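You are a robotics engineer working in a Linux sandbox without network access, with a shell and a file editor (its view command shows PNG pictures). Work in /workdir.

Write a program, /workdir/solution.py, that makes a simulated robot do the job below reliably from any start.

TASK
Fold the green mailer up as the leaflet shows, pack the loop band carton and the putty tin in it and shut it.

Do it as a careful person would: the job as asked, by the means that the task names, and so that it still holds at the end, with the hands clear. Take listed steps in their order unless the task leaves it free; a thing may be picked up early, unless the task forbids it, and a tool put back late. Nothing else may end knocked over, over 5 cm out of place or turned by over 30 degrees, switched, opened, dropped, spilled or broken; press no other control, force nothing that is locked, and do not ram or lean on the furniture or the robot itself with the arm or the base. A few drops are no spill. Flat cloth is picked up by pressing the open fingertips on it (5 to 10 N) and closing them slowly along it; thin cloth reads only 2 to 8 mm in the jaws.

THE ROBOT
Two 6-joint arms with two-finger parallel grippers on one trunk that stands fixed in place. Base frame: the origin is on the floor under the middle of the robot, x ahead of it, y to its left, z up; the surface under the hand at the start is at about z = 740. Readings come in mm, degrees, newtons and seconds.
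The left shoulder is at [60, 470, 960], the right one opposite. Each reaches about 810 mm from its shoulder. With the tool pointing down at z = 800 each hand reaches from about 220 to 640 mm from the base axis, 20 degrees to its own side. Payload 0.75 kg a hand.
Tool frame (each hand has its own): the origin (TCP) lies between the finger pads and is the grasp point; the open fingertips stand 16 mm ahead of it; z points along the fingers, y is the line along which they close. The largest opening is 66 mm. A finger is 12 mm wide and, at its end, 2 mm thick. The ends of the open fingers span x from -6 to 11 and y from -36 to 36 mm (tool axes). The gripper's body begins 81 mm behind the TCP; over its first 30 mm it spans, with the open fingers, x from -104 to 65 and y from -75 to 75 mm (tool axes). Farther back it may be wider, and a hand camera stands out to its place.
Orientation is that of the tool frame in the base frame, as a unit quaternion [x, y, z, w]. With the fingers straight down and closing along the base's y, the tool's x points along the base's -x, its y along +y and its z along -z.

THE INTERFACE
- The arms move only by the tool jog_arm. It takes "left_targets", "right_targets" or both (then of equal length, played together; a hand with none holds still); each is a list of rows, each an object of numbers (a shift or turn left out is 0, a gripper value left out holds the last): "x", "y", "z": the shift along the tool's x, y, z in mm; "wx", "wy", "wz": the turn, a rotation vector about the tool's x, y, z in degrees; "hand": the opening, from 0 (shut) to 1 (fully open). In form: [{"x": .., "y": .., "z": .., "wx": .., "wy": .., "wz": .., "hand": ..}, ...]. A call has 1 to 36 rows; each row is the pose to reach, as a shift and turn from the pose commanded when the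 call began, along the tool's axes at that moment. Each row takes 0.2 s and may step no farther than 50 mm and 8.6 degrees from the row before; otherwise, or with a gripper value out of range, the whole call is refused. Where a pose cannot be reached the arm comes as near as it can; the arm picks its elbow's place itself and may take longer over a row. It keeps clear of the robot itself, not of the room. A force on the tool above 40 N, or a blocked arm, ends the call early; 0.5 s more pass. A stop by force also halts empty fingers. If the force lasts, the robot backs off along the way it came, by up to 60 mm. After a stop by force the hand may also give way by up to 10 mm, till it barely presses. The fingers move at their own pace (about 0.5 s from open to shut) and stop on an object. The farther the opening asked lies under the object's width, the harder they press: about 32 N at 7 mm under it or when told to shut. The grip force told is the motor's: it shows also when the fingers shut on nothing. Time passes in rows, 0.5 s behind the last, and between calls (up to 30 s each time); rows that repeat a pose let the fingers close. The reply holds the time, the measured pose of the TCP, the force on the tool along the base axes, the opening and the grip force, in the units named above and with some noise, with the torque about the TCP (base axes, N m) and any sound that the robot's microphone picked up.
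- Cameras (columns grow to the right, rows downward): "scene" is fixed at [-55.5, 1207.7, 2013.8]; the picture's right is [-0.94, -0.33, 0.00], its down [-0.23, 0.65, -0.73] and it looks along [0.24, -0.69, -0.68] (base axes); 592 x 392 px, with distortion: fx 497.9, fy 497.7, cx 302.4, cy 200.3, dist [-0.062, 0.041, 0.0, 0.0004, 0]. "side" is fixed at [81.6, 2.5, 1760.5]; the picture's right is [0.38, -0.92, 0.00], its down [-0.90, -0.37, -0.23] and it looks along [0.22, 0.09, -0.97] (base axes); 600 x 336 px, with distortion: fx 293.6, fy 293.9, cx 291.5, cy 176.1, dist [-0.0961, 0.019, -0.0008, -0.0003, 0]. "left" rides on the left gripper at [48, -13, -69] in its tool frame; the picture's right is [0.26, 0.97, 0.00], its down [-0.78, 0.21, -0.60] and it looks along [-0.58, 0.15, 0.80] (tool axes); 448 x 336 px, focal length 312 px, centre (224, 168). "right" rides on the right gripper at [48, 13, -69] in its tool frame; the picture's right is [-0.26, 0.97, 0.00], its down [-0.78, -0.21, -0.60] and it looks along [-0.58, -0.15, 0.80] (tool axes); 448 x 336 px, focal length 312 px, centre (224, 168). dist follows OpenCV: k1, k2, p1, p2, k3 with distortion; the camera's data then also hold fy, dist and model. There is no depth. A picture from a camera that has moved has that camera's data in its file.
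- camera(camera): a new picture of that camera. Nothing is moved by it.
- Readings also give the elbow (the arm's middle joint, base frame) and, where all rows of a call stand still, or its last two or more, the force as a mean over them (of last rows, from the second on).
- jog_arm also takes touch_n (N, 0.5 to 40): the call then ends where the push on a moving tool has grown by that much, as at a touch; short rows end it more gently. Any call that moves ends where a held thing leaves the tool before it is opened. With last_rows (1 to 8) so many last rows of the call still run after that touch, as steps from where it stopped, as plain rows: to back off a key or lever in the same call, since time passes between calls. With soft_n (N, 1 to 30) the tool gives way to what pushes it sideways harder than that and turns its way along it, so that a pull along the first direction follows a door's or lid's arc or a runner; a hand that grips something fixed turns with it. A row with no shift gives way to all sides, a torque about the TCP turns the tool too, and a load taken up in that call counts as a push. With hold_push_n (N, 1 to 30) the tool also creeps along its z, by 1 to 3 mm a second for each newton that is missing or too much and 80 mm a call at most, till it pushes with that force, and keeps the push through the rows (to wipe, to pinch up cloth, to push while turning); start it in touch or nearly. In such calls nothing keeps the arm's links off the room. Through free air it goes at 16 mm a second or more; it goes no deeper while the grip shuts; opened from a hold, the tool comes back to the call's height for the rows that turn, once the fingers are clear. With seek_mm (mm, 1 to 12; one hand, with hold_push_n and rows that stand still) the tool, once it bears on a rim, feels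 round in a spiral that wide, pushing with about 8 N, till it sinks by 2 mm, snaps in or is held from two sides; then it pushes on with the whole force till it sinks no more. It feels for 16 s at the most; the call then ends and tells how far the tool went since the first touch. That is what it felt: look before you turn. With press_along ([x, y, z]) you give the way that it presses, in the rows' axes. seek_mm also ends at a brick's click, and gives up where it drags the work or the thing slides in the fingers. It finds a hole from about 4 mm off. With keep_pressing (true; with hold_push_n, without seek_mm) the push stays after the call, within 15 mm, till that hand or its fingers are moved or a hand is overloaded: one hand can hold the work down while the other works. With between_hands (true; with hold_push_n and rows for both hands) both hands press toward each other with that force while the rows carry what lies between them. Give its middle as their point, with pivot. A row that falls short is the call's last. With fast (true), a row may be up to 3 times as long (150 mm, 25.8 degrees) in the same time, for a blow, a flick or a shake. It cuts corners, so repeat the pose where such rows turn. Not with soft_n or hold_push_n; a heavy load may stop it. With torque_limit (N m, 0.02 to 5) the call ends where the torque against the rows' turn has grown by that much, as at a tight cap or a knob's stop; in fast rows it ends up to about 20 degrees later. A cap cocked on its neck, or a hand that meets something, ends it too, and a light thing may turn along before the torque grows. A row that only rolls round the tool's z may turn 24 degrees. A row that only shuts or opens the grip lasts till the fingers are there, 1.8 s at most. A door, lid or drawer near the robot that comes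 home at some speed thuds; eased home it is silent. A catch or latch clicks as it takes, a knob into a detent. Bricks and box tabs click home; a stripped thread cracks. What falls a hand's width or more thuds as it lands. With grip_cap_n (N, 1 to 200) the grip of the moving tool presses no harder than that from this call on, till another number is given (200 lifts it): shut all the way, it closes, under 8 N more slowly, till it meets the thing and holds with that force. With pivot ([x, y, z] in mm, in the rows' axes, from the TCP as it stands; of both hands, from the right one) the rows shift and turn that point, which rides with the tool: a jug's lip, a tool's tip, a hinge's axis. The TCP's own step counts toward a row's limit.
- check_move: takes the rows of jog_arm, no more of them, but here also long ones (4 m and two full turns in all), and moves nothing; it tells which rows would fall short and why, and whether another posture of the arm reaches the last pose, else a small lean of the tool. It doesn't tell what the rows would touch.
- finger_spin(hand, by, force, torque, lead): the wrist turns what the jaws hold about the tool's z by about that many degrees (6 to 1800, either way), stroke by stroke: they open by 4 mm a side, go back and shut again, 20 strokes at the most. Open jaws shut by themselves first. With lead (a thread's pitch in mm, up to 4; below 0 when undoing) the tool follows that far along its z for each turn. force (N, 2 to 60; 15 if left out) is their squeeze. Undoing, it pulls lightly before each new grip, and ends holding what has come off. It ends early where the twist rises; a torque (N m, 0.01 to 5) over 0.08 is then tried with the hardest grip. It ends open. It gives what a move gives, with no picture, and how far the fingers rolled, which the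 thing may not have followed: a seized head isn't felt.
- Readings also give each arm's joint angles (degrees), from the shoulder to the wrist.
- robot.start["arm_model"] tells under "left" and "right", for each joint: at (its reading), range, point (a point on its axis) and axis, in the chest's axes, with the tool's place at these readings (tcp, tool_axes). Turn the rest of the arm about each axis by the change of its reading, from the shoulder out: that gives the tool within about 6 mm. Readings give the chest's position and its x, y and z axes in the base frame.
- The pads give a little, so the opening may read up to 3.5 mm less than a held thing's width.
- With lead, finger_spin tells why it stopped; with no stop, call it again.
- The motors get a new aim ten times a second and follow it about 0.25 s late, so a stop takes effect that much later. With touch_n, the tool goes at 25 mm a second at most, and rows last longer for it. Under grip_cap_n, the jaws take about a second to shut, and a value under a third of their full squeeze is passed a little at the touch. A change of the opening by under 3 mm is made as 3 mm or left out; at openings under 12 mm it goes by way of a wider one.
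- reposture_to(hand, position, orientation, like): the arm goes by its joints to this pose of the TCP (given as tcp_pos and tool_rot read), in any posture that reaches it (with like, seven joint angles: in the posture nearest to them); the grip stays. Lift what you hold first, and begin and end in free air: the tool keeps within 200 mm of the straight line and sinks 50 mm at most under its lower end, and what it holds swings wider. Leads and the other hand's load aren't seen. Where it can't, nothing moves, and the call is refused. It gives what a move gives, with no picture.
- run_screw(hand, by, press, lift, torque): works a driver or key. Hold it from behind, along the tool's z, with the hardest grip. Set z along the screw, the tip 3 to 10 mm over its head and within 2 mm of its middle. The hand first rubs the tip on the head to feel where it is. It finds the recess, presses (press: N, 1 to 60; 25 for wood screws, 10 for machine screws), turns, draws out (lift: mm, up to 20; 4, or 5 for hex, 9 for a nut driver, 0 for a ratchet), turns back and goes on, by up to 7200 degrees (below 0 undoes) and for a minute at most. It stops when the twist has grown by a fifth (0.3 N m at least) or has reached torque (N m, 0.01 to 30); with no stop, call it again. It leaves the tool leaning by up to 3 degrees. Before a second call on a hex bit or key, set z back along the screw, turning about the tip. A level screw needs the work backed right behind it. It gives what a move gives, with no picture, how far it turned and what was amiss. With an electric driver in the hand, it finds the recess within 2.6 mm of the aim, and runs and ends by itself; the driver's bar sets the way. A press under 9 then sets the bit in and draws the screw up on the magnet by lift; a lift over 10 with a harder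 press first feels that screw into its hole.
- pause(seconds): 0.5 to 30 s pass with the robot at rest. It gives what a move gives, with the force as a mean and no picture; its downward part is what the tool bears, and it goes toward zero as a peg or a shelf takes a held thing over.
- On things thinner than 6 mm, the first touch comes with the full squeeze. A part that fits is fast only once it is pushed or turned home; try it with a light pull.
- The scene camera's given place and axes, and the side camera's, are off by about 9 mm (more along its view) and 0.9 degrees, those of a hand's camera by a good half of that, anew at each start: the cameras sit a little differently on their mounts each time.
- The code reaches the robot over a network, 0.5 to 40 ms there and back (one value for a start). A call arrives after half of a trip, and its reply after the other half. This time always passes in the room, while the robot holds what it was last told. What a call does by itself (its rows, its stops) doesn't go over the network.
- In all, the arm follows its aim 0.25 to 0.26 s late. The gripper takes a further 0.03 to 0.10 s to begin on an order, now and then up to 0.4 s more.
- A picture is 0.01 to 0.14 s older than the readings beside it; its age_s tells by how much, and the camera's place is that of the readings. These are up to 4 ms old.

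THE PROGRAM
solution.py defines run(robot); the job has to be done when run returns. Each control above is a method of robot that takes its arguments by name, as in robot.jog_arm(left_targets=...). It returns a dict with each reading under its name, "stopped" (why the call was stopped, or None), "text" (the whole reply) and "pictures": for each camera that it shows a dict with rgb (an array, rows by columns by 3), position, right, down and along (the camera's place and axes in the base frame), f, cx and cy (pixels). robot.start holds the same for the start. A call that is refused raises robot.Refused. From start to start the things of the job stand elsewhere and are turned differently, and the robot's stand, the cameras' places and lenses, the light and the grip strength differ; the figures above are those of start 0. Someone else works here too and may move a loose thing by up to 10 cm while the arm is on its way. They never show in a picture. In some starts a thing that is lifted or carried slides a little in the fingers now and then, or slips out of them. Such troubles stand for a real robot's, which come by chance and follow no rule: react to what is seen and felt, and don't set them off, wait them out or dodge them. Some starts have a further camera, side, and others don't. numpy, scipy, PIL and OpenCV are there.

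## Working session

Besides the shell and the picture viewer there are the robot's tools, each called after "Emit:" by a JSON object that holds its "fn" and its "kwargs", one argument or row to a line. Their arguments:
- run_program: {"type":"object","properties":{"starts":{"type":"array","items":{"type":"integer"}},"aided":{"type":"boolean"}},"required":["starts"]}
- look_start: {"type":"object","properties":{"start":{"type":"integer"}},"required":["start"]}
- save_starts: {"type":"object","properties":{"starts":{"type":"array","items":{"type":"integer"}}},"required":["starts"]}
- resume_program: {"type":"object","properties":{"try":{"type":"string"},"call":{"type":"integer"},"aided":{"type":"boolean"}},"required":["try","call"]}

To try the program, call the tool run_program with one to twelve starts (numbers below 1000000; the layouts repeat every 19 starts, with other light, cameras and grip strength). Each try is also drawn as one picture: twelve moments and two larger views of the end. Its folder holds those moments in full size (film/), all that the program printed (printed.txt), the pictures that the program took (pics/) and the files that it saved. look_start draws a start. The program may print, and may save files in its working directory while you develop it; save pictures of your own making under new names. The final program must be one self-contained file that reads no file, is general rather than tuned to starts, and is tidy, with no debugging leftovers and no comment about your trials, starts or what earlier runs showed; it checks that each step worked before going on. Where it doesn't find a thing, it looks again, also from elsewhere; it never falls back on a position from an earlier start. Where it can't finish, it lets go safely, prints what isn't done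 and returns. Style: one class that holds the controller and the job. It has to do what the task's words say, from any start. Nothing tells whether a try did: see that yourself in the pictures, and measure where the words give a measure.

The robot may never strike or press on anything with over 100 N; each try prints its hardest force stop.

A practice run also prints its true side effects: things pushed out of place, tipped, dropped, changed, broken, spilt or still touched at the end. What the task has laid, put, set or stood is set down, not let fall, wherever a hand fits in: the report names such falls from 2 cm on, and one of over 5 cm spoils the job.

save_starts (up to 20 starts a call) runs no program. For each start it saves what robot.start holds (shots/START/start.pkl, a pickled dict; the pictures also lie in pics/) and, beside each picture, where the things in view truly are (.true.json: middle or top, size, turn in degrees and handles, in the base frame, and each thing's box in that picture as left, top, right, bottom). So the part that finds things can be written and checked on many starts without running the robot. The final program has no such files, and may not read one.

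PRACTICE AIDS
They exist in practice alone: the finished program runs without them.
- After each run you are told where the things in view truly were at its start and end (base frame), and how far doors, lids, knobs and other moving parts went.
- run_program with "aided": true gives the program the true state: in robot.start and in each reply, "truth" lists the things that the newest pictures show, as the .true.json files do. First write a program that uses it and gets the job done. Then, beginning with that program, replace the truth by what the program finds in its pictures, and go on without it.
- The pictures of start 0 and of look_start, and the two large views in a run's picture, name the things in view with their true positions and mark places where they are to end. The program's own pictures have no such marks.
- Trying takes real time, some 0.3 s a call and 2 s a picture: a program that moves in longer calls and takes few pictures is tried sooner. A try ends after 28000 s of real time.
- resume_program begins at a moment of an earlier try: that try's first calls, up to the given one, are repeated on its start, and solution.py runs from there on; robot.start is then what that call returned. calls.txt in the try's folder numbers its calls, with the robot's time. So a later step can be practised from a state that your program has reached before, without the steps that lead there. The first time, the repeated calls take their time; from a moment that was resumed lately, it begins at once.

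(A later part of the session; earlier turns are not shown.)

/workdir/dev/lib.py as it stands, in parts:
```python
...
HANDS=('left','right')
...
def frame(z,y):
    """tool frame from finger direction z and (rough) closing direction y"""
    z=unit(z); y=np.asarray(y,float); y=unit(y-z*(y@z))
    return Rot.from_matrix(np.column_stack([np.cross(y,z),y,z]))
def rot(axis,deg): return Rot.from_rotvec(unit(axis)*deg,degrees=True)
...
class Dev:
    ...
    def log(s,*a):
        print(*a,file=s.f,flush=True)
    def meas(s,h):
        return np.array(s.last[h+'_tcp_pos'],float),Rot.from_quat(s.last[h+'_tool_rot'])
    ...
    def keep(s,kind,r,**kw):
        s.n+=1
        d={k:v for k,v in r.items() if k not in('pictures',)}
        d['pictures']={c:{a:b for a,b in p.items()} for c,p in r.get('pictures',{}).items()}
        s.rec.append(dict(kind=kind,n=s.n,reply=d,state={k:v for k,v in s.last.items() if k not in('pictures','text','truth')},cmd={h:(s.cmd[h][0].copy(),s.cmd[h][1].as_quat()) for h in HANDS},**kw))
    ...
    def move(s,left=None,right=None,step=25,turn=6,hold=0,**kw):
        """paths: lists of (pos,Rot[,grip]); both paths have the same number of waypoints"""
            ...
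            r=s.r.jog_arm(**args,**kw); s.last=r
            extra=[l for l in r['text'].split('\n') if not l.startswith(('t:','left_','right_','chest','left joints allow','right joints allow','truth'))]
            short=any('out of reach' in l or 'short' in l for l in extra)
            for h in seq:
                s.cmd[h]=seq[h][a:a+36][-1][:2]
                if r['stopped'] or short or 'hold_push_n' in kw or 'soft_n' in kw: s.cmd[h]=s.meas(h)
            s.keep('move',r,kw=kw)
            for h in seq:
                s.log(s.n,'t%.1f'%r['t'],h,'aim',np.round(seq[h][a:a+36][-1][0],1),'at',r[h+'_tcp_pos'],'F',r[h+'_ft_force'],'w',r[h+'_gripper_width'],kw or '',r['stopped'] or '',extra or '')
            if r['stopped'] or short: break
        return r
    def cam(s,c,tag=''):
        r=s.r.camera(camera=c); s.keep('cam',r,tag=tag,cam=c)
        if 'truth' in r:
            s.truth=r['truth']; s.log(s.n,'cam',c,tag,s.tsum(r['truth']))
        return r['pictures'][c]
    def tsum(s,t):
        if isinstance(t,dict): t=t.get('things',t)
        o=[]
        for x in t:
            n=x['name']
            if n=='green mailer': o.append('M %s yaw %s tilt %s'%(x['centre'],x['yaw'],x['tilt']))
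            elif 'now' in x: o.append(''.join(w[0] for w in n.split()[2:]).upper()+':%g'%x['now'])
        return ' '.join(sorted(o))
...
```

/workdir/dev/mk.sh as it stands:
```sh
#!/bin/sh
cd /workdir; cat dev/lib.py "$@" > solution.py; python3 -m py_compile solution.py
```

Emit:
{"fn": "run_program", "kwargs": {
  "starts": [0],
  "aided": true
}}

```text
start 0: the program ran to its end; ended at 29 s after 22 calls; force stops 0; side effects: none; picture: runs/003_start0/film.png
truly, at the start (base frame, mm): green mailer middle [348.0, 68.0, 741.0], turned -107.0 degrees; loop band carton middle [416.0, 370.0, 749.0], turned 153.0 degrees; green mailer inside top [352.0, 67.0, 743.0], turned -107.0 degrees; putty tin middle [296.0, -256.0, 749.0], turned 154.0 degrees; green mailer left outer wall middle [386.0, 193.0, 741.0], turned to 0.0 degrees (shut 90.0, open 0.0); green mailer left wall top middle [396.0, 226.0, 741.0], turned to 0.0 degrees (shut 90.0, open 0.0); green mailer left front ear middle [296.0, 212.0, 741.0], turned to -0.0 degrees (shut 90.0, open 0.0); green mailer left inner wall middle [406.0, 259.0, 741.0], turned to 0.0 degrees (shut 90.0, open 0.0); green mailer left back ear middle [471.0, 159.0, 741.0], turned to 0.0 degrees (shut 90.0, open 0.0); green mailer right outer wall middle [311.0, -56.0, 741.0], turned to 0.0 degrees (shut 90.0, open 0.0); green mailer right back ear middle [401.0, -76.0, 741.0], turned to 0.0 degrees (shut 90.0, open 0.0); green mailer right wall top middle [301.0, -90.0, 741.0], turned to 0.0 degrees (shut 90.0, open 0.0); green mailer front wall middle [259.0, 95.0, 741.0], turned to 0.0 degrees (shut 90.0, open 0.0); green mailer right inner wall middle [291.0, -123.0, 741.0], turned to 0.0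 degrees (shut 90.0, open 0.0); green mailer back wall middle [438.0, 41.0, 741.0], turned to -0.0 degrees (shut 90.0, open 0.0); green mailer right front ear middle [225.0, -23.0, 741.0], turned to -0.0 degrees (shut 90.0, open 0.0)
truly, at the end (base frame, mm): green mailer middle [348.0, 68.0, 741.0], turned -107.0 degrees; loop band carton middle [416.0, 370.0, 749.0], turned 153.0 degrees; green mailer inside top [352.0, 67.0, 743.0], turned -107.0 degrees; putty tin middle [296.0, -256.0, 749.0], turned 154.0 degrees; green mailer back wall middle [438.0, 41.0, 741.0], turned to -0.0 degrees (shut 90.0, open 0.0); green mailer left back ear middle [471.0, 159.0, 741.0], turned to 0.0 degrees (shut 90.0, open 0.0); green mailer lid middle [525.0, 15.0, 741.0], turned to -0.0 degrees (shut 90.0, open 0.0); green mailer right back ear middle [401.0, -76.0, 741.0], turned to 0.0 degrees (shut 90.0, open 0.0); green mailer left outer wall middle [386.0, 193.0, 741.0], turned to 0.0 degrees (shut 90.0, open 0.0); green mailer right outer wall middle [311.0, -56.0, 741.0], turned to 0.0 degrees (shut 90.0, open 0.0); green mailer front wall middle [259.0, 95.0, 741.0], turned to 0.0 degrees (shut 90.0, open 0.0); green mailer right wall top middle [301.0, -90.0, 741.0], turned to 0.0 degrees (shut 90.0, open 0.0); green mailer right inner wall middle [291.0, -123.0, 741.0], turned to 0.0 degrees (shut 90.0, open 0.0); green mailer left wall top middle [396.0, 226.0, 741.0], turned to 0.0 degrees (shut 90.0, open 0.0); green mailer left lid wing middle [558.0, 120.0, 741.0], turned to 0.0 degrees (shut 90.0, open 0.0); green mailer right front ear middle [225.0, -23.0, 741.0], turned to -0.0 degrees (shut 90.0, open 0.0)
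truly, parts that move: green mailer left outer wall turns from 90 (shut) to 0 (open) degrees: 0 at the start, 0 to 0 on the way, 0 at the end; green mailer left wall top turns from 90 (shut) to 0 (open) degrees: 0 at the start, 0 to 0 on the way, 0 at the end; green mailer left front ear turns from 90 (shut) to 0 (open) degrees: -0 at the start, -0 to -0 on the way, -0 at the end; green mailer left inner wall turns from 90 (shut) to 0 (open) degrees: 0 at the start, 0 to 0 on the way, 0 at the end; green mailer left back ear turns from 90 (shut) to 0 (open) degrees: 0 at the start, 0 to 0 on the way, 0 at the end; green mailer right outer wall turns from 90 (shut) to 0 (open) degrees: 0 at the start, 0 to 0 on the way, 0 at the end; green mailer right back ear turns from 90 (shut) to 0 (open) degrees: 0 at the start, 0 to 0 on the way, 0 at the end; green mailer right wall top turns from 90 (shut) to 0 (open) degrees: 0 at the start, 0 to 0 on the way, 0 at the end
```

```bash
cd /workdir && R=runs/003_start0; ls $R; cut -c1-330 $R/log.txt; cat > dev/mont.py <<'EOF'
import sys,pickle,cv2,numpy as np,glob
# mont.py run [n n n] : montage of the recorded pictures
def load(run):
    g=sorted(glob.glob(f'/workdir/runs/{int(run):03d}_*'))[0]
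    f=glob.glob(g+'/**/rec.pkl',recursive=True)[0]
    return pickle.load(open(f,'rb'))
if __name__=='__main__':
    a=sys.argv[1:]; sc=1.0; cols=3; out='a'
    o=[x for x in a if '=' in x]; a=[x for x in a if '=' not in x]; cams=None; crop=None
    for x in o:
        k,v=x.split('=')
        if k=='s': sc=float(v)
        if k=='c': cols=int(v)
        if k=='o': out=v
        if k=='cam': cams=v.split(',')
        if k=='crop': crop=[int(t) for t in v.split(',')]
    rec=load(a[0]); ns=[]
    for x in a[1:]:
        if '-' in x: p,q=x.split('-'); ns+=list(range(int(p),int(q)+1))
        else: ns.append(int(x))
    ims=[]
    for r in rec:
        if r['kind']=='cam' and (not ns or r['n'] in ns) and (not cams or r['cam'] in cams):
            im=r['reply']['pictures'][r['cam']]['rgb'][:,:,::-1]
            if r['cam'] in('left','right'): im=im[::-1,::-1]
            if crop: im=im[crop[1]:crop[3],crop[0]:crop[2]]
            im=cv2.resize(im,None,fx=sc,fy=sc,interpolation=cv2.INTER_CUBIC if sc>1 else cv2.INTER_AREA).copy()
            cv2.putText(im,f"{r['n']} {r['cam']} {r['tag']}",(4,16),0,0.55,(0,0,255),2); ims.append(im)
    H=max(i.shape[0] for i in ims); W=max(i.shape[1] for i in ims); cols=min(cols,len(ims))
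    M=np.zeros((H*((len(ims)+cols-1)//cols),W*cols,3),np.uint8)
    for k,i in enumerate(ims): M[H*(k//cols):H*(k//cols)+i.shape[0],W*(k%cols):W*(k%cols)+i.shape[1]]=i
    cv2.imwrite(f'/workdir/dev/{out}.png',M); print(M.shape)
EOF
python3 dev/mont.py 3 3-10 s=1.8 c=2 cam=left,right;  python3 dev/mont.py 3 14-22 s=1.2 c=3 cam=left,right o=b
```

```text
calls.txt
film
film.png
log.txt
pics
printed.txt
rec.pkl
solution.py
{'stopped': None, 'text': 'every row is in reach', 'every row is in reach': '', 'truth': [{'name': 'green mailer', 'centre': [348.0, 68.0, 741.0], 'size': [196.0, 123.0, 3.0], 'yaw': -107.0, 'tilt': 0, 'foot_top_z': [740.0, 743.0]}, {'name': 'loop band carton', 'centre': [416.0, 370.0, 749.0], 'size': [100.0, 50.0, 19.0], 'yaw':
1 t2.4 left aim [ 300.  400. 1000.] at [301.9, 397.7, 998.3] F [8.6, -2.5, 1.3] w 65.9   
1 t2.4 right aim [ 300. -150. 1000.] at [299.2, -149.6, 996.9] F [6.7, 10.6, 2.3] w 65.9   
2 t4.9 right aim [ 520.  -60. 1020.] at [517.3, -60.2, 1019.6] F [-11.4, -13.3, -3.3] w 65.9   
3 cam right  BW:-0 L:-0 LFE:-0 LIW:0 LLW:0 LWT:0 M [348.0, 68.0, 741.0] yaw -107.0 tilt 0 RBE:0 RLW:0 TF:-0
4 t6.4 right aim [ 520.   60. 1000.] at [520.6, 56.6, 1000.3] F [-13.2, -17.3, -2.8] w 65.9   
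5 cam right  BW:-0 L:-0 LBE:0 LFE:-0 LIW:0 LLW:0 LOW:0 M [348.0, 68.0, 741.0] yaw -107.0 tilt 0 RLW:0 TF:-0
6 t10.7 right aim [ 330. -350. 1000.] at [330.7, -346.8, 998.0] F [8.0, 3.6, 0.7] w 65.9   
7 t14.4 left aim [ 540.  100. 1020.] at [539.5, 100.9, 1020.5] F [-11.7, 11.1, -4.7] w 65.9   
8 cam left  BW:-0 L:-0 LBE:0 LIW:0 LLW:0 LOW:0 LWT:0 M [348.0, 68.0, 741.0] yaw -107.0 tilt 0 RBE:0 RIW:0 RLW:0 TF:-0
9 t15.4 left aim [ 560.   60. 1000.] at [559.5, 59.7, 1000.3] F [-13.7, 13.8, -3.6] w 65.9   
10 cam left  BW:-0 L:-0 LBE:0 LIW:0 LLW:0 LOW:0 LWT:0 M [348.0, 68.0, 741.0] yaw -107.0 tilt 0 RBE:0 RIW:0 RLW:0 TF:-0
11 t19.5 left aim [ 300.  400. 1000.] at [301.9, 397.1, 996.6] F [8.2, -3.7, 0.9] w 65.9   
12 cam side  LFE:-0 LIW:0 LOW:0 LWT:0 M [348.0, 68.0, 741.0] yaw -107.0 tilt 0 RBE:0 RIW:0 RWT:0
13 cam scene  LFE:-0 LIW:0 LOW:0 LWT:0 M [348.0, 68.0, 741.0] yaw -107.0 tilt 0 RBE:0 RIW:0 RWT:0
14 t23.0 left aim [400.  60. 900.] at [398.7, 63.1, 901.6] F [-9.8, 11.9, -1.6] w 0.0   
14 t23.0 right aim [290. -80. 960.] at [288.6, -86.1, 960.7] F [-3.4, -8.4, 1.3] w 65.9   
15 cam right  BW:-0 FW:0 L:-0 LBE:0 LLW:0 LOW:0 LWT:0 M [348.0, 68.0, 741.0] yaw -107.0 tilt 0 RBE:0 RFE:-0 RIW:0 ROW:0 RWT:0
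16 cam left  BW:-0 FW:0 L:-0 LBE:0 LLW:0 LOW:0 LWT:0 M [348.0, 68.0, 741.0] yaw -107.0 tilt 0 RBE:0 RFE:-0 RIW:0 ROW:0 RWT:0
17 t25.1 left aim [400.  60. 900.] at [400.6, 60.5, 901.5] F [-11.6, 12.8, -0.9] w 25.9   
18 cam right  BW:-0 FW:0 L:-0 LBE:0 LLW:0 LOW:0 LWT:0 M [348.0, 68.0, 741.0] yaw -107.0 tilt 0 RBE:0 RFE:-0 RIW:0 ROW:0 RWT:0
19 cam left  BW:-0 FW:0 L:-0 LBE:0 LLW:0 LOW:0 LWT:0 M [348.0, 68.0, 741.0] yaw -107.0 tilt 0 RBE:0 RFE:-0 RIW:0 ROW:0 RWT:0
20 t28.6 left aim [400.  60. 900.] at [401.2, 59.9, 900.9] F [4.6, -6.0, 3.7] w 25.9   
21 cam right  BW:-0 FW:0 L:-0 LBE:0 LLW:0 LOW:0 LWT:0 M [348.0, 68.0, 741.0] yaw -107.0 tilt 0 RBE:0 RFE:-0 RIW:0 ROW:0 RWT:0
(1210, 1612, 3)
(806, 1614, 3)
```

View /workdir/dev/a.png

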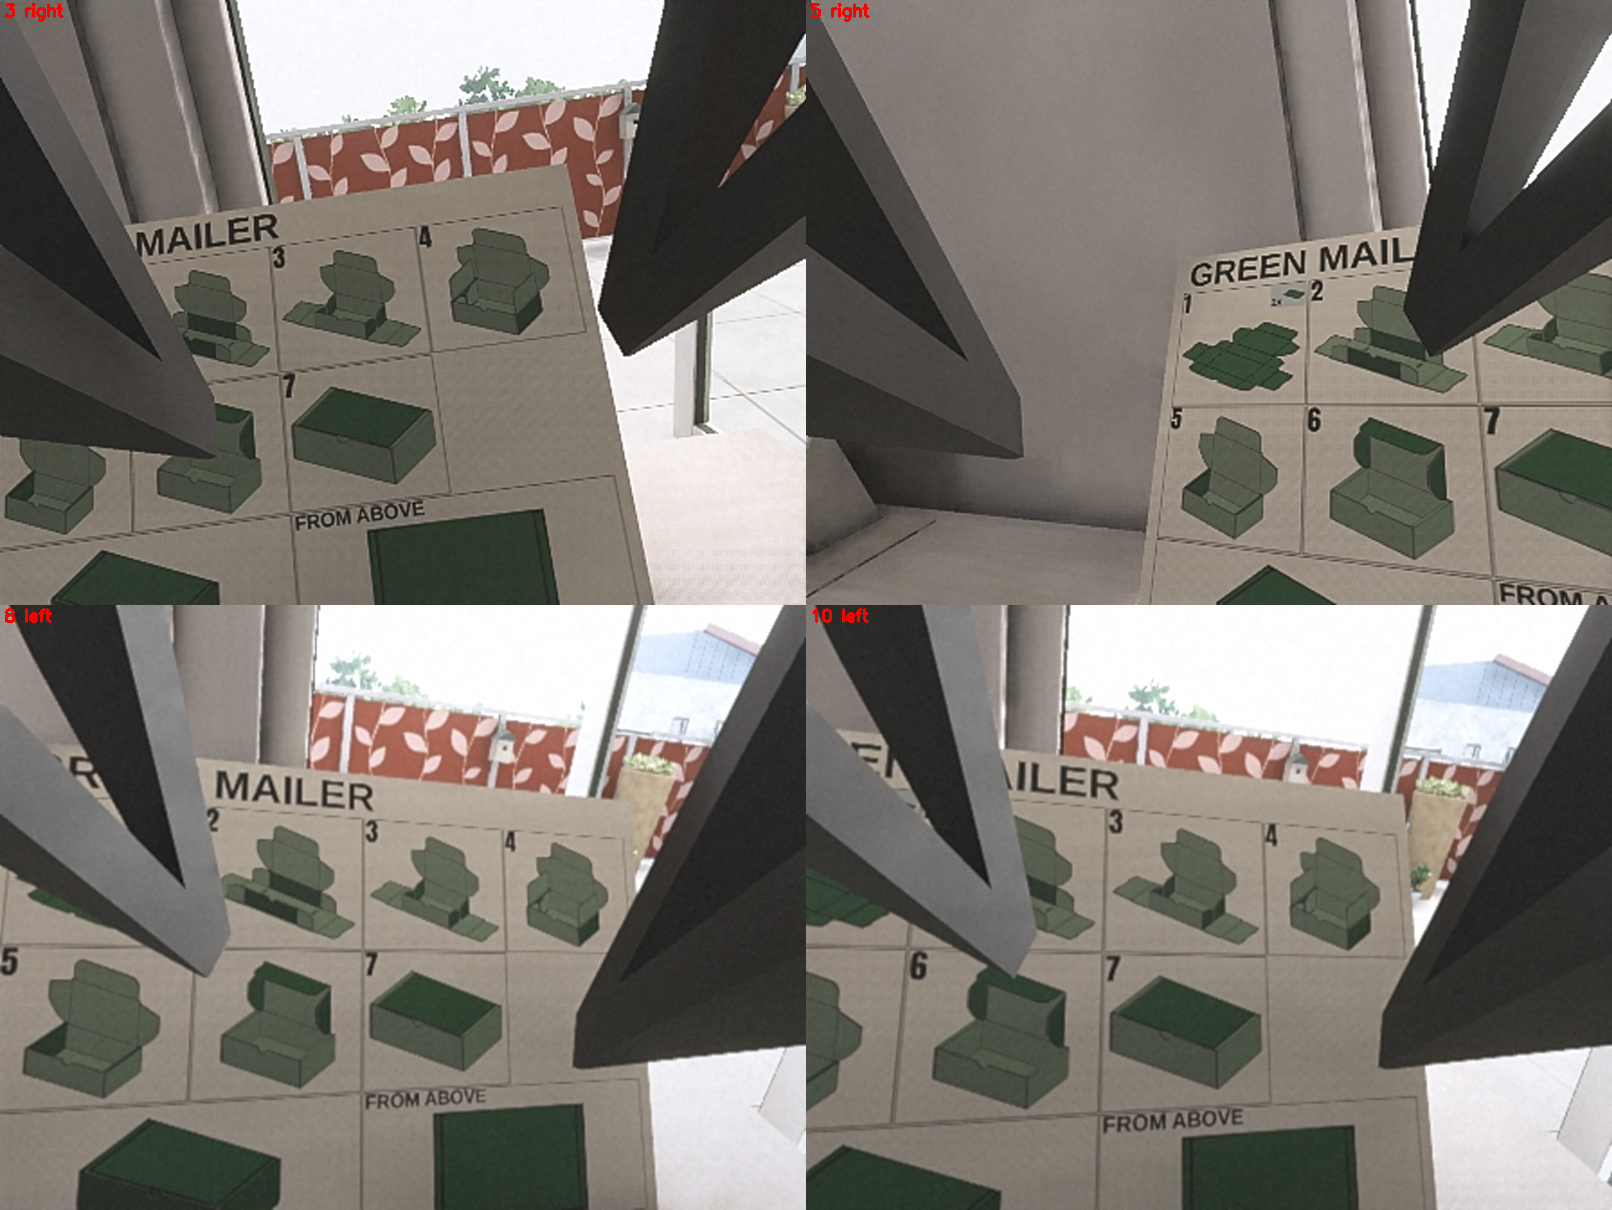

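View /workdir/dev/b.png

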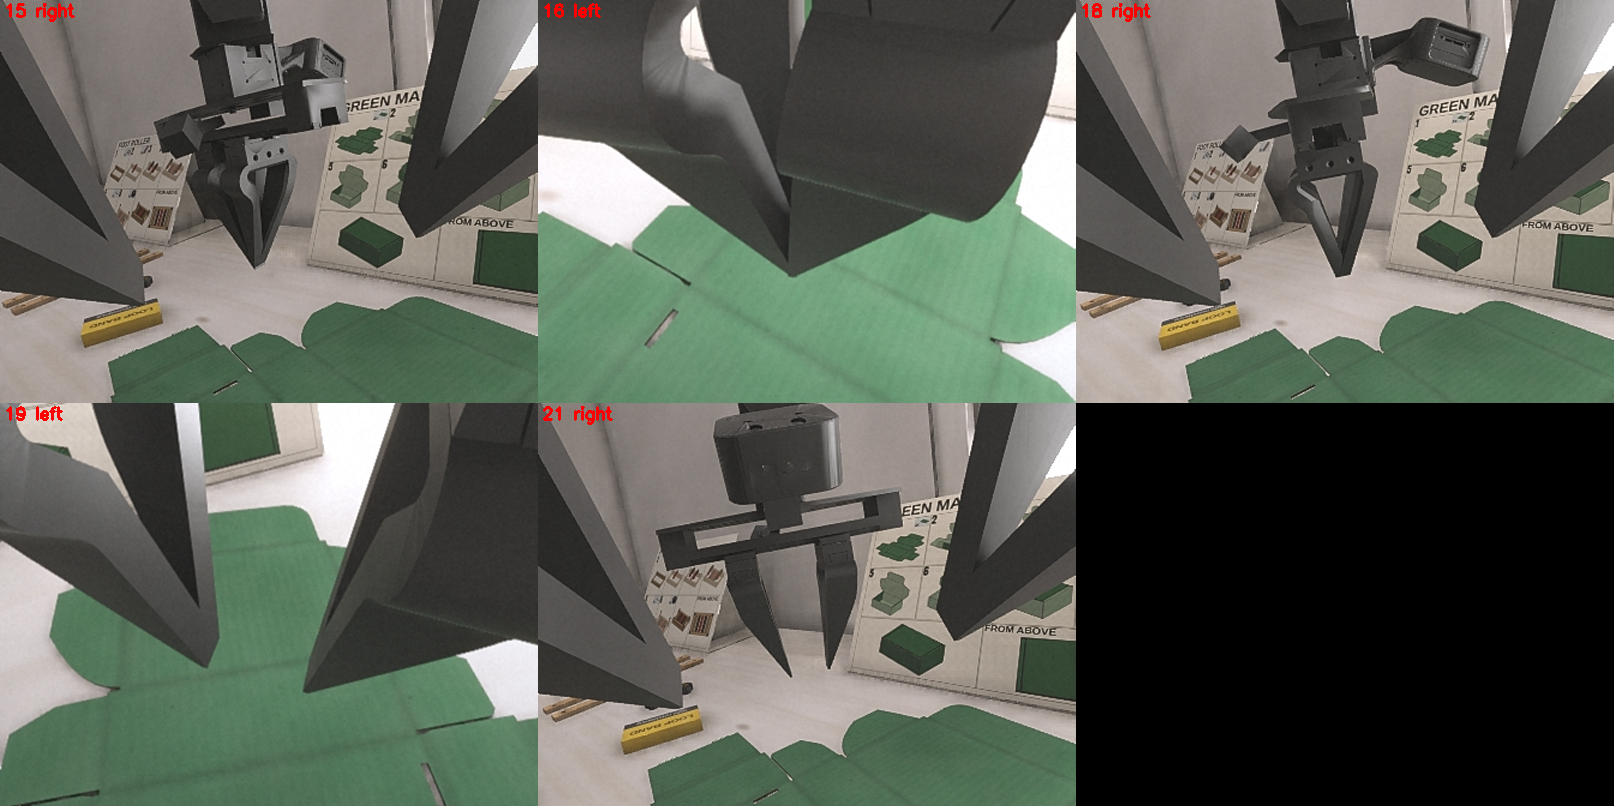

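```bash
cd /workdir && cat > dev/geo1.py <<'EOF'
import json,glob,pickle,numpy as np,collections,sys
sys.path.insert(0,'dev'); from mont import load
acc=collections.defaultdict(list)
def add(T):
    m=[x for x in T if x['name']=='green mailer']
    if not m: return
    m=m[0]; by={x['name']:x for x in T}
    a=np.radians(m['yaw']+90)
    U=np.array([[np.cos(a),np.sin(a),0],[-np.sin(a),np.cos(a),0],[0,0,1]]); c=np.array(m['centre'])*[1,1,0]
    for x in T:
        if 'pivot' in x:
            acc[x['name']].append(np.r_[U@(x['pivot']-c),U@(x['centre']-c),U@x['axis'],U@(x.get('handles',[c])[0]-c),x['shut_open']])
for f in glob.glob('shots/*/pics/*.true.json'): add(json.load(open(f))['things'])
for r in load(3):
    if r['kind']=='cam': add(r['reply']['truth'])
np.set_printoptions(precision=1,suppress=True,linewidth=200)
for k in sorted(acc): print(k[13:].ljust(18),len(acc[k]),np.mean(acc[k],0))
EOF
python3 dev/geo1.py
cat > dev/rect.py <<'EOF'
import pickle,json,numpy as np,cv2
def proj(p,P):
    d=P-p['position']; z=d@p['along']; x=d@p['right']/z; y=d@p['down']/z
    if 'dist' in p:
        k1,k2,p1,p2,k3=p['dist']; r=x*x+y*y; g=1+k1*r+k2*r*r+k3*r**3
        x,y=x*g+2*p1*x*y+p2*(r+2*x*x),y*g+p1*(r+2*y*y)+2*p2*x*y
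    return np.stack([p['f']*x+p['cx'],p.get('fy',p['f'])*y+p['cy']],-1)
def rect(p,c,yaw,ur=(-150,330),vr=(-260,260),s=2,z=743):
    a=np.radians(yaw); u=np.arange(ur[1],ur[0],-1/s); v=np.arange(vr[1],vr[0],-1/s)
    V,U=np.meshgrid(v,u)
    P=np.stack([c[0]+U*np.cos(a)-V*np.sin(a),c[1]+U*np.sin(a)+V*np.cos(a),U*0+z],-1)
    q=proj(p,P).astype(np.float32)
    return cv2.remap(p['rgb'][:,:,::-1],q[...,0],q[...,1],cv2.INTER_CUBIC)
if __name__=='__main__':
    d=pickle.load(open('shots/2/start.pkl','rb'))
    im=rect(d['pictures']['scene'],[350,25],-34)
    cv2.imwrite('dev/a.png',im)
EOF
python3 dev/rect.py
```

```text
back wall          77 [ 61.4   0.  741.   93.2   0.2 741.    0.   -1.    0.    0.    0.    0.   90.    0. ]
front wall         53 [-61.6  -0.  741.  -92.8  -0.1 741.   -0.    1.    0.    0.    0.    0.   90.    0. ]
left back ear      72 [ 93.5  95.1 741.   91.5 122.4 741.    1.    0.    0.   87.6 144.5 741.   90.    0. ]
left front ear     56 [-94.   94.8 741.  -91.7 122.3 741.    1.    0.    0.  -87.9 144.4 741.   90.    0. ]
left inner wall    78 [ -0.2 168.2 741.   -0.2 199.2 741.    1.    0.    0.   -0.3 222.5 741.   90.    0. ]
left lid wing      41 [182.5  87.4 741.  185.2 110.7 741.    1.    0.    0.  198.  133.3 741.   90.    0. ]
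left outer wall    86 [ -0.   98.3 741.   -0.2 130.2 741.    1.    0.    0.    0.    0.    0.   90.    0. ]
left wall top      86 [ -0.2 161.4 741.   -0.2 165.  741.    1.    0.    0.    0.    0.    0.   90.    0. ]
lid                33 [124.6   0.5 741.  184.5   0.8 741.    0.   -1.    0.    0.    0.    0.   90.    0. ]
right back ear     82 [  94.   -94.8  741.    92.  -122.3  741.    -1.    -0.     0.    88.  -144.2  741.    90.     0. ]
right front ear    49 [ -93.6  -95.   741.   -91.6 -122.7  741.    -1.    -0.     0.   -87.5 -144.6  741.    90.     0. ]
right inner wall   77 [   0.1 -168.1  741.     0.2 -199.1  741.    -1.    -0.     0.     0.2 -222.3  741.    90.     0. ]
right lid wing     32 [ 182.8  -86.9  741.   185.3 -110.4  741.    -1.    -0.     0.   198.6 -132.9  741.    90.     0. ]
right outer wall   81 [  -0.   -98.3  741.     0.1 -130.   741.    -1.    -0.     0.     0.     0.     0.    90.     0. ]
right wall top     79 [   0.2 -161.2  741.     0.2 -164.9  741.    -1.    -0.     0.     0.     0.     0.    90.     0. ]
tuck flap          20 [244.    1.1 741.  272.1   1.  741.    0.   -1.    0.  292.1   1.1 741.   90.    0. ]
```

View /workdir/dev/a.png

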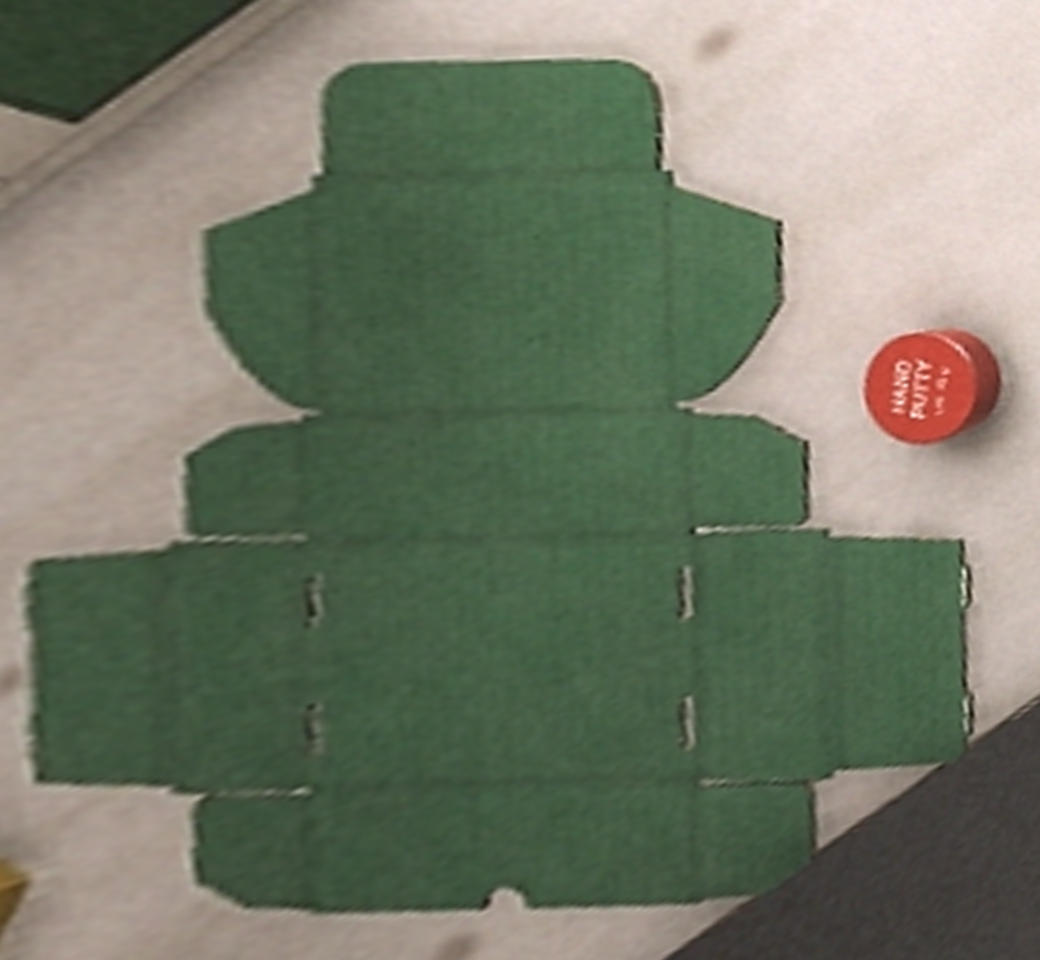

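```bash
cd /workdir && cat >> dev/lib.py <<'EOF'
class Box:
    def __init__(s,truth):
        m=[x for x in truth if x['name']=='green mailer'][0]
        s.c=np.array([m['centre'][0],m['centre'][1],740.]); s.R=rot([0,0,1],m['yaw']+90)
    def p(s,u,v,w): return s.c+s.R.apply([u,v,w])
    def d(s,u,v,w): return s.R.apply([u,v,w])
    def inv(s,p): return s.R.inv().apply(np.asarray(p)-s.c)
def tcp(tip,R,y=0.,x=1.5): return np.asarray(tip)-R.apply([x,y,16])
def sd(a): return np.sin(np.radians(a))
def cd(a): return np.cos(np.radians(a))
EOF
cat > dev/e2.py <<'EOF'
def main(d):
    B=Box(d.r.start['truth'])
    Rr=frame(B.d(0.2,0.45,-1),B.d(0,1,0))
    e=45
    Rl=frame(B.d(0,-cd(e),-sd(e)),B.d(0,1,-1))   # +y finger is the lower one
    d.log(Rl.as_matrix())
    d.move(left=(tcp(B.p(0,243,80),Rl,33),Rl,1.0),right=(tcp(B.p(0,-20,60),Rr),Rr,0.0))
    d.move(left=(tcp(B.p(0,243,25),Rl,33),Rl,1.0),right=(tcp(B.p(0,-20,25),Rr),Rr,0.0))
    d.cam('left'); d.cam('right')
    for z in (20,15,10,5,0,-5,-10,-15):
        d.move(right=(tcp(B.p(0,-20,z),Rr),Rr,0.0),hold=2)
        d.log('   tip',B.inv(d.meas('right')[0]+d.meas('right')[1].apply([1.5,0,16])).round(1))
    d.cam('right')
    for z in (20,15,10,5,0,-3,-6,-9):
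        d.move(left=(tcp(B.p(0,243,z),Rl,33),Rl,1.0),hold=2)
        d.log('   tip',B.inv(d.meas('left')[0]+d.meas('left')[1].apply([1.5,33,16])).round(1))
    d.cam('left')
    for v in (235,228,221,214,207):
        d.move(left=(tcp(B.p(0,v,-9),Rl,33),Rl,1.0),hold=2,step=3)
        d.log('   tip',B.inv(d.meas('left')[0]+d.meas('left')[1].apply([1.5,33,16])).round(1))
        d.cam('left')
EOF
dev/mk.sh dev/e2.py
```

```text
(no output)
```

Emit:
{"fn": "run_program", "kwargs": {
  "starts": [0],
  "aided": true
}}

```text
start 0: the program ran to its end; ended at 29 s after 32 calls; force stops 0; side effects: pack box is still touched; pack box left inner is still touched; pack band is still touched; picture: runs/004_start0/film.png
truly, at the start (base frame, mm): green mailer middle [348.0, 68.0, 741.0], turned -107.0 degrees; loop band carton middle [416.0, 370.0, 749.0], turned 153.0 degrees; green mailer inside top [352.0, 67.0, 743.0], turned -107.0 degrees; putty tin middle [296.0, -256.0, 749.0], turned 154.0 degrees; green mailer left outer wall middle [386.0, 193.0, 741.0], turned to 0.0 degrees (shut 90.0, open 0.0); green mailer left wall top middle [396.0, 226.0, 741.0], turned to 0.0 degrees (shut 90.0, open 0.0); green mailer left front ear middle [296.0, 212.0, 741.0], turned to -0.0 degrees (shut 90.0, open 0.0); green mailer left inner wall middle [406.0, 259.0, 741.0], turned to 0.0 degrees (shut 90.0, open 0.0); green mailer left back ear middle [471.0, 159.0, 741.0], turned to 0.0 degrees (shut 90.0, open 0.0); green mailer right outer wall middle [311.0, -56.0, 741.0], turned to 0.0 degrees (shut 90.0, open 0.0); green mailer right back ear middle [401.0, -76.0, 741.0], turned to 0.0 degrees (shut 90.0, open 0.0); green mailer right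 wall top middle [301.0, -90.0, 741.0], turned to 0.0 degrees (shut 90.0, open 0.0); green mailer front wall middle [259.0, 95.0, 741.0], turned to 0.0 degrees (shut 90.0, open 0.0); green mailer right inner wall middle [291.0, -123.0, 741.0], turned to 0.0 degrees (shut 90.0, open 0.0); green mailer back wall middle [438.0, 41.0, 741.0], turned to -0.0 degrees (shut 90.0, open 0.0); green mailer right front ear middle [225.0, -23.0, 741.0], turned to -0.0 degrees (shut 90.0, open 0.0)
truly, at the end (base frame, mm): green mailer middle [352.0, 74.0, 741.0], turned -108.0 degrees; loop band carton middle [420.0, 363.0, 758.0], turned 156.0 degrees; green mailer inside top [356.0, 73.0, 743.0], turned -108.0 degrees; putty tin middle [296.0, -256.0, 749.0], turned 154.0 degrees; green mailer left inner wall middle [412.0, 264.0, 741.0], turned to -0.0 degrees (shut 90.0, open 0.0); green mailer left wall top middle [402.0, 231.0, 741.0], turned to -0.0 degrees (shut 90.0, open 0.0); green mailer front wall middle [264.0, 102.0, 742.0], turned to 0.1 degrees (shut 90.0, open 0.0); green mailer left outer wall middle [392.0, 198.0, 741.0], turned to 0.0 degrees (shut 90.0, open 0.0); green mailer back wall middle [441.0, 46.0, 741.0], turned to 0.0 degrees (shut 90.0, open 0.0); green mailer right outer wall middle [313.0, -50.0, 741.0], turned to 0.0 degrees (shut 90.0, open 0.0); green mailer right front ear middle [228.0, -15.0, 742.0], turned to 0.0 degrees (shut 90.0, open 0.0); green mailer left back ear middle [477.0, 163.0, 742.0], turned to 0.0 degrees (shut 90.0, open 0.0); green mailer left front ear middle [302.0, 219.0, 742.0], turned to 0.0 degrees (shut 90.0, open 0.0); green mailer right wall top middle [302.0, -83.0, 742.0], turned to -0.0 degrees (shut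 90.0, open 0.0); green mailer right back ear middle [402.0, -70.0, 742.0], turned to 0.0 degrees (shut 90.0, open 0.0); green mailer right inner wall middle [292.0, -116.0, 742.0], turned to -0.0 degrees (shut 90.0, open 0.0)
truly, parts that move: green mailer left outer wall turns from 90 (shut) to 0 (open) degrees: 0 at the start, 0 to 0 on the way, 0 at the end; green mailer left wall top turns from 90 (shut) to 0 (open) degrees: 0 at the start, 0 to 0 on the way, -0 at the end; green mailer left front ear turns from 90 (shut) to 0 (open) degrees: -0 at the start, -0 to -0 on the way, 0 at the end; green mailer left inner wall turns from 90 (shut) to 0 (open) degrees: 0 at the start, 0 to 0 on the way, -0 at the end; green mailer left back ear turns from 90 (shut) to 0 (open) degrees: 0 at the start, 0 to 0 on the way, 0 at the end; green mailer right outer wall turns from 90 (shut) to 0 (open) degrees: 0 at the start, 0 to 0 on the way, 0 at the end; green mailer right back ear turns from 90 (shut) to 0 (open) degrees: 0 at the start, 0 to 0 on the way, 0 at the end; green mailer right wall top turns from 90 (shut) to 0 (open) degrees: 0 at the start, 0 to 0 on the way, -0 at the end
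```

```bash
cd /workdir && R=runs/004_start0; cut -c1-200 $R/log.txt | grep -v "cam" | paste - - | cut -c1-170; python3 dev/mont.py 4 s=0.9 c=3
```

```text
[[-0.95630476  0.20673802 -0.20673802]	 [ 0.2923717   0.67620958 -0.67620958]
 [ 0.         -0.70710678 -0.70710678]]	1 t2.6 left aim [417.  288.4 854.6] at [415.5, 287.1, 857.0] F [-8.9, 0.9, 2.8] w 65.9   
1 t2.6 right aim [338.9  43.1 814.6] at [340.7, 42.6, 820.9] F [-2.4, -4.0, 3.8] w 0.0   	2 t3.7 left aim [417.  288.4 799.6] at [416.5, 285.7, 802.5] F [-5.5, 1.4, 4.3] 
2 t3.7 right aim [338.9  43.1 779.6] at [341.7, 44.7, 786.9] F [-0.1, 2.7, 3.6] w 0.0   	5 t4.8 right aim [338.9  43.1 774.6] at [341.7, 44.8, 780.8] F [0.5, 1.1, 4.3] w 
   tip [  2.2 -17.5  26.2]	6 t5.9 right aim [338.9  43.1 769.6] at [341.4, 44.0, 776.7] F [0.9, 1.7, 6.0] w 0.0   
   tip [  2.2 -18.3  22.1]	7 t7.0 right aim [338.9  43.1 764.6] at [341.2, 44.0, 772.6] F [1.1, 1.5, 4.0] w 0.0   
   tip [  2.  -18.4  18. ]	8 t8.1 right aim [338.9  43.1 759.6] at [340.5, 42.7, 764.4] F [-2.2, -5.3, 4.6] w 0.0   
   tip [  1.7 -19.9   9.7]	9 t9.2 right aim [338.9  43.1 754.6] at [340.4, 42.4, 760.1] F [-3.0, -4.4, 5.1] w 0.0   
   tip [  1.7 -20.3   5.4]	10 t10.4 right aim [338.9  43.1 749.6] at [341.0, 43.1, 756.7] F [-5.0, -10.6, 8.1] w 0.0   
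   tip [  2.1 -19.4   2.1]	11 t11.5 right aim [338.9  43.1 744.6] at [342.8, 46.1, 756.5] F [-5.8, -11.1, 14.3] w 0.0   
   tip [  3.  -15.8   1.9]	12 t12.6 right aim [338.9  43.1 739.6] at [343.8, 48.1, 756.5] F [-4.5, -11.2, 16.0] w 0.0   
   tip [  3.3 -13.5   2. ]	14 t13.7 left aim [417.  288.4 794.6] at [416.8, 285.7, 798.0] F [-3.3, 0.7, 3.9] w 65.9   
   tip [  0.7 240.1  23.3]	15 t14.8 left aim [417.  288.4 789.6] at [416.4, 285.7, 793.8] F [-5.0, 1.9, 5.5] w 65.9   
   tip [  0.3 239.9  19.1]	16 t15.9 left aim [417.  288.4 784.6] at [415.7, 285.8, 788.7] F [-3.9, 1.4, 4.3] w 65.9   
   tip [ -0.3 239.8  14. ]	17 t17.1 left aim [417.  288.4 779.6] at [414.8, 285.8, 782.8] F [-6.9, 1.2, 4.7] w 65.9   
   tip [ -1.4 239.6   8.1]	18 t18.2 left aim [417.  288.4 774.6] at [416.0, 285.3, 781.7] F [-9.1, 1.9, 13.0] w 64.8   
   tip [1.000e-01 2.392e+02 6.900e+00]	19 t19.3 left aim [417.  288.4 771.6] at [417.2, 285.0, 781.4] F [-9.1, 1.7, 16.9] w 64.5   
   tip [  1.4 239.2   6.6]	20 t20.4 left aim [417.  288.4 768.6] at [418.6, 284.6, 781.2] F [-10.9, 3.3, 22.5] w 63.7   
   tip [  2.9 239.1   6.3]	21 t21.5 left aim [417.  288.4 765.6] at [419.8, 284.2, 781.0] F [-11.9, 4.0, 26.3] w 63.5   
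   tip [  4.1 239.    6.1]	23 t23.0 left aim [414.6 280.8 765.6] at [419.2, 278.7, 780.1] F [-2.4, 3.6, 21.8] w 63.7   
   tip [  5.2 233.7   5.2]	25 t24.6 left aim [412.6 274.1 765.6] at [420.0, 278.6, 779.9] F [-3.5, 8.8, 24.1] w 63.7   
   tip [  5.9 233.8   5. ]	27 t26.1 left aim [410.5 267.4 765.6] at [421.7, 277.9, 779.9] F [-2.2, 11.4, 25.4] w 63.7   
   tip [  7.6 233.6   5. ]	29 t27.6 left aim [408.5 260.7 765.6] at [422.5, 277.2, 780.2] F [-4.2, 14.4, 27.3] w 64.0   
   tip [  8.3 233.3   5.4]	31 t29.1 left aim [406.4 254.  765.6] at [424.1, 276.6, 780.0] F [-1.8, 17.2, 29.0] w 64.0   
   tip [  9.8 233.3   5.2]	
(906, 1209, 3)
```

View /workdir/dev/a.png

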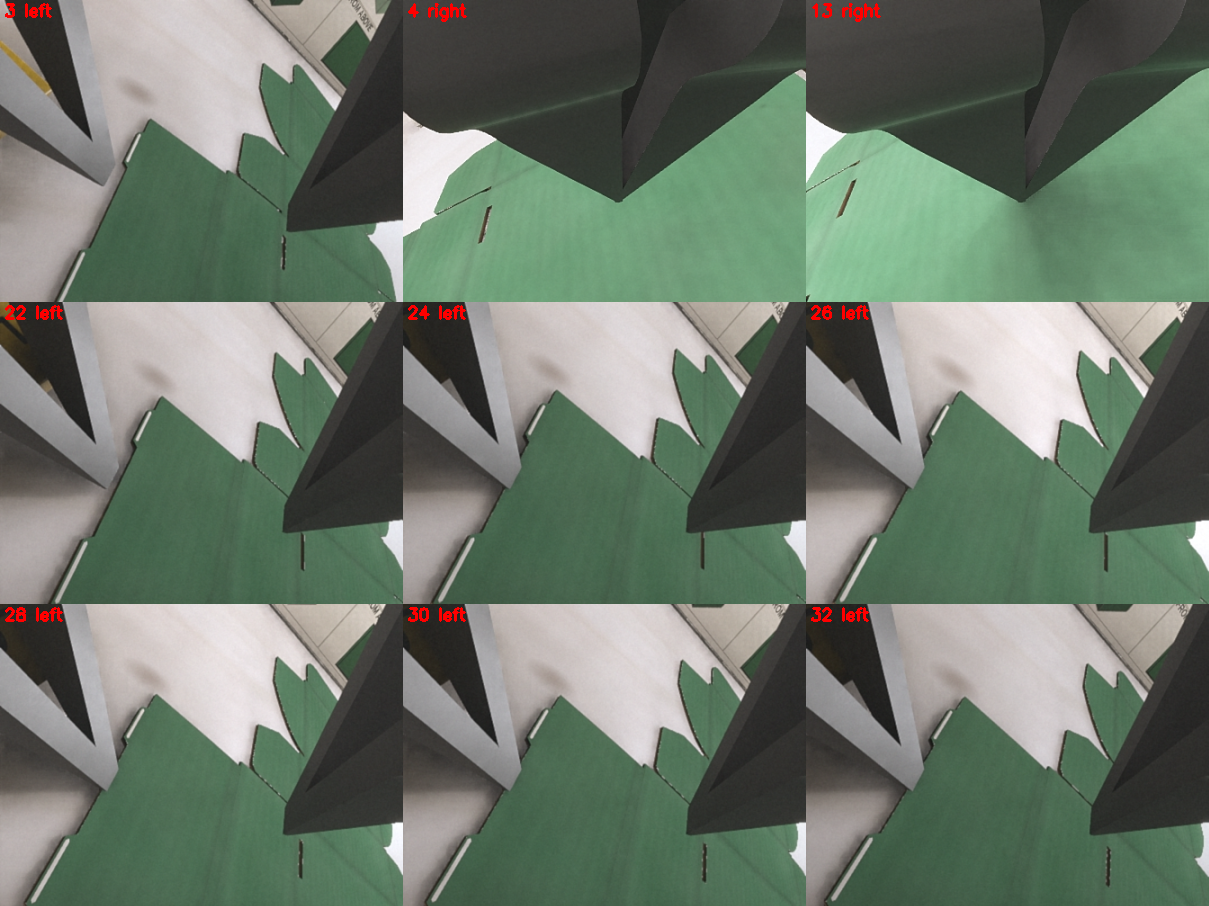

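```bash
cd /workdir && python3 - <<'EOF'
s=open('dev/lib.py').read()
s=s.replace("""            if r['stopped'] or short: break
""","""            if 'truth' in r and s.verbose: s.log('      ',s.tsum(r['truth']))
            if r['stopped'] or short: break
""")
s=s.replace("s.n=0\n","s.n=0; s.verbose=True\n")
s=s.replace("o.append('M %s yaw %s tilt %s'%(x['centre'],x['yaw'],x['tilt']))","o.append('@%d,%d,%d y%d t%d'%(*x['centre'],x['yaw']+90,x['tilt']))")
s=s.replace("elif 'now' in x: o.append","elif 'now' in x and abs(x['now'])>0.5: o.append")
s=s.replace("""s.log(s.n,'t%.1f'%r['t'],h,'aim',np.round(seq[h][a:a+36][-1][0],1),'at',r[h+'_tcp_pos'],'F',r[h+'_ft_force'],'w',r[h+'_gripper_width'],kw or '',r['stopped'] or '',extra or '')""",
"""aim=seq[h][a:a+36][-1]; p,R=s.meas(h); f=lambda v:','.join('%.1f'%t for t in v); B=s.B
                s.log(s.n,h[0],'aim',f(B.inv(aim[0]+aim[1].apply(s.off[h]))),'at',f(B.inv(p+R.apply(s.off[h]))),'F',','.join('%.0f'%t for t in B.R.inv().apply(r[h+'_ft_force'])),'w',r[h+'_gripper_width'],kw or '',r['stopped'] or '',extra or '')""")
s=s.replace("s.n=0; s.verbose","s.B=Box(robot.start['truth']); s.off={h:np.array([1.5,0,16]) for h in HANDS}; s.n=0; s.verbose")
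s+='''
def tipw(d,h,uvw,R,g=None):
    return (d.B.p(*uvw)-R.apply(d.off[h]),R,g)
'''
open('dev/lib.py','w').write(s)
EOF
cat > dev/e3.py <<'EOF'
def main(d):
    B=d.B
    Rr=frame(B.d(0.2,0.45,-1),B.d(0,1,0))
    d.off['left']=np.array([1.5,33,16])
    L=lambda uvw,R,g=1.0: tipw(d,'left',uvw,R,g)
    Rt=lambda uvw,R=Rr,g=0.0: tipw(d,'right',uvw,R,g)
    e=32
    Rl=frame(B.d(0,-cd(e),-sd(e)),B.d(0,1,-1))   # +y finger is the lower one
    d.move(left=L((0,245,80),Rl),right=Rt((0,-20,60)))
    d.move(left=L((0,245,25),Rl),right=Rt((0,-20,25)))
    d.cam('left')
    d.move(right=Rt((0,-20,-10)),step=4)
    d.move(left=L((0,245,-10),Rl),step=2,touch_n=4)
    z=B.inv(d.meas('left')[0]+d.meas('left')[1].apply(d.off['left']))[2]-3
    for v in (235,225,215,205):
        d.move(left=L((0,v,z),Rl),hold=2,step=3)
    d.cam('left')
    for w in (5,10,15,25):
        d.move(left=L((0,205,z+w),Rl),hold=2,step=3)
    d.cam('left');d.cam('scene')
EOF
dev/mk.sh dev/e3.py
cat > dev/last.sh <<'EOF'
#!/bin/sh
# prints the log of the newest run
cd /workdir; R=$(ls -d runs/* | tail -1); echo $R; cut -c1-${1:-220} $R/log.txt
EOF
chmod +x dev/last.sh
```

```text
(no output)
```

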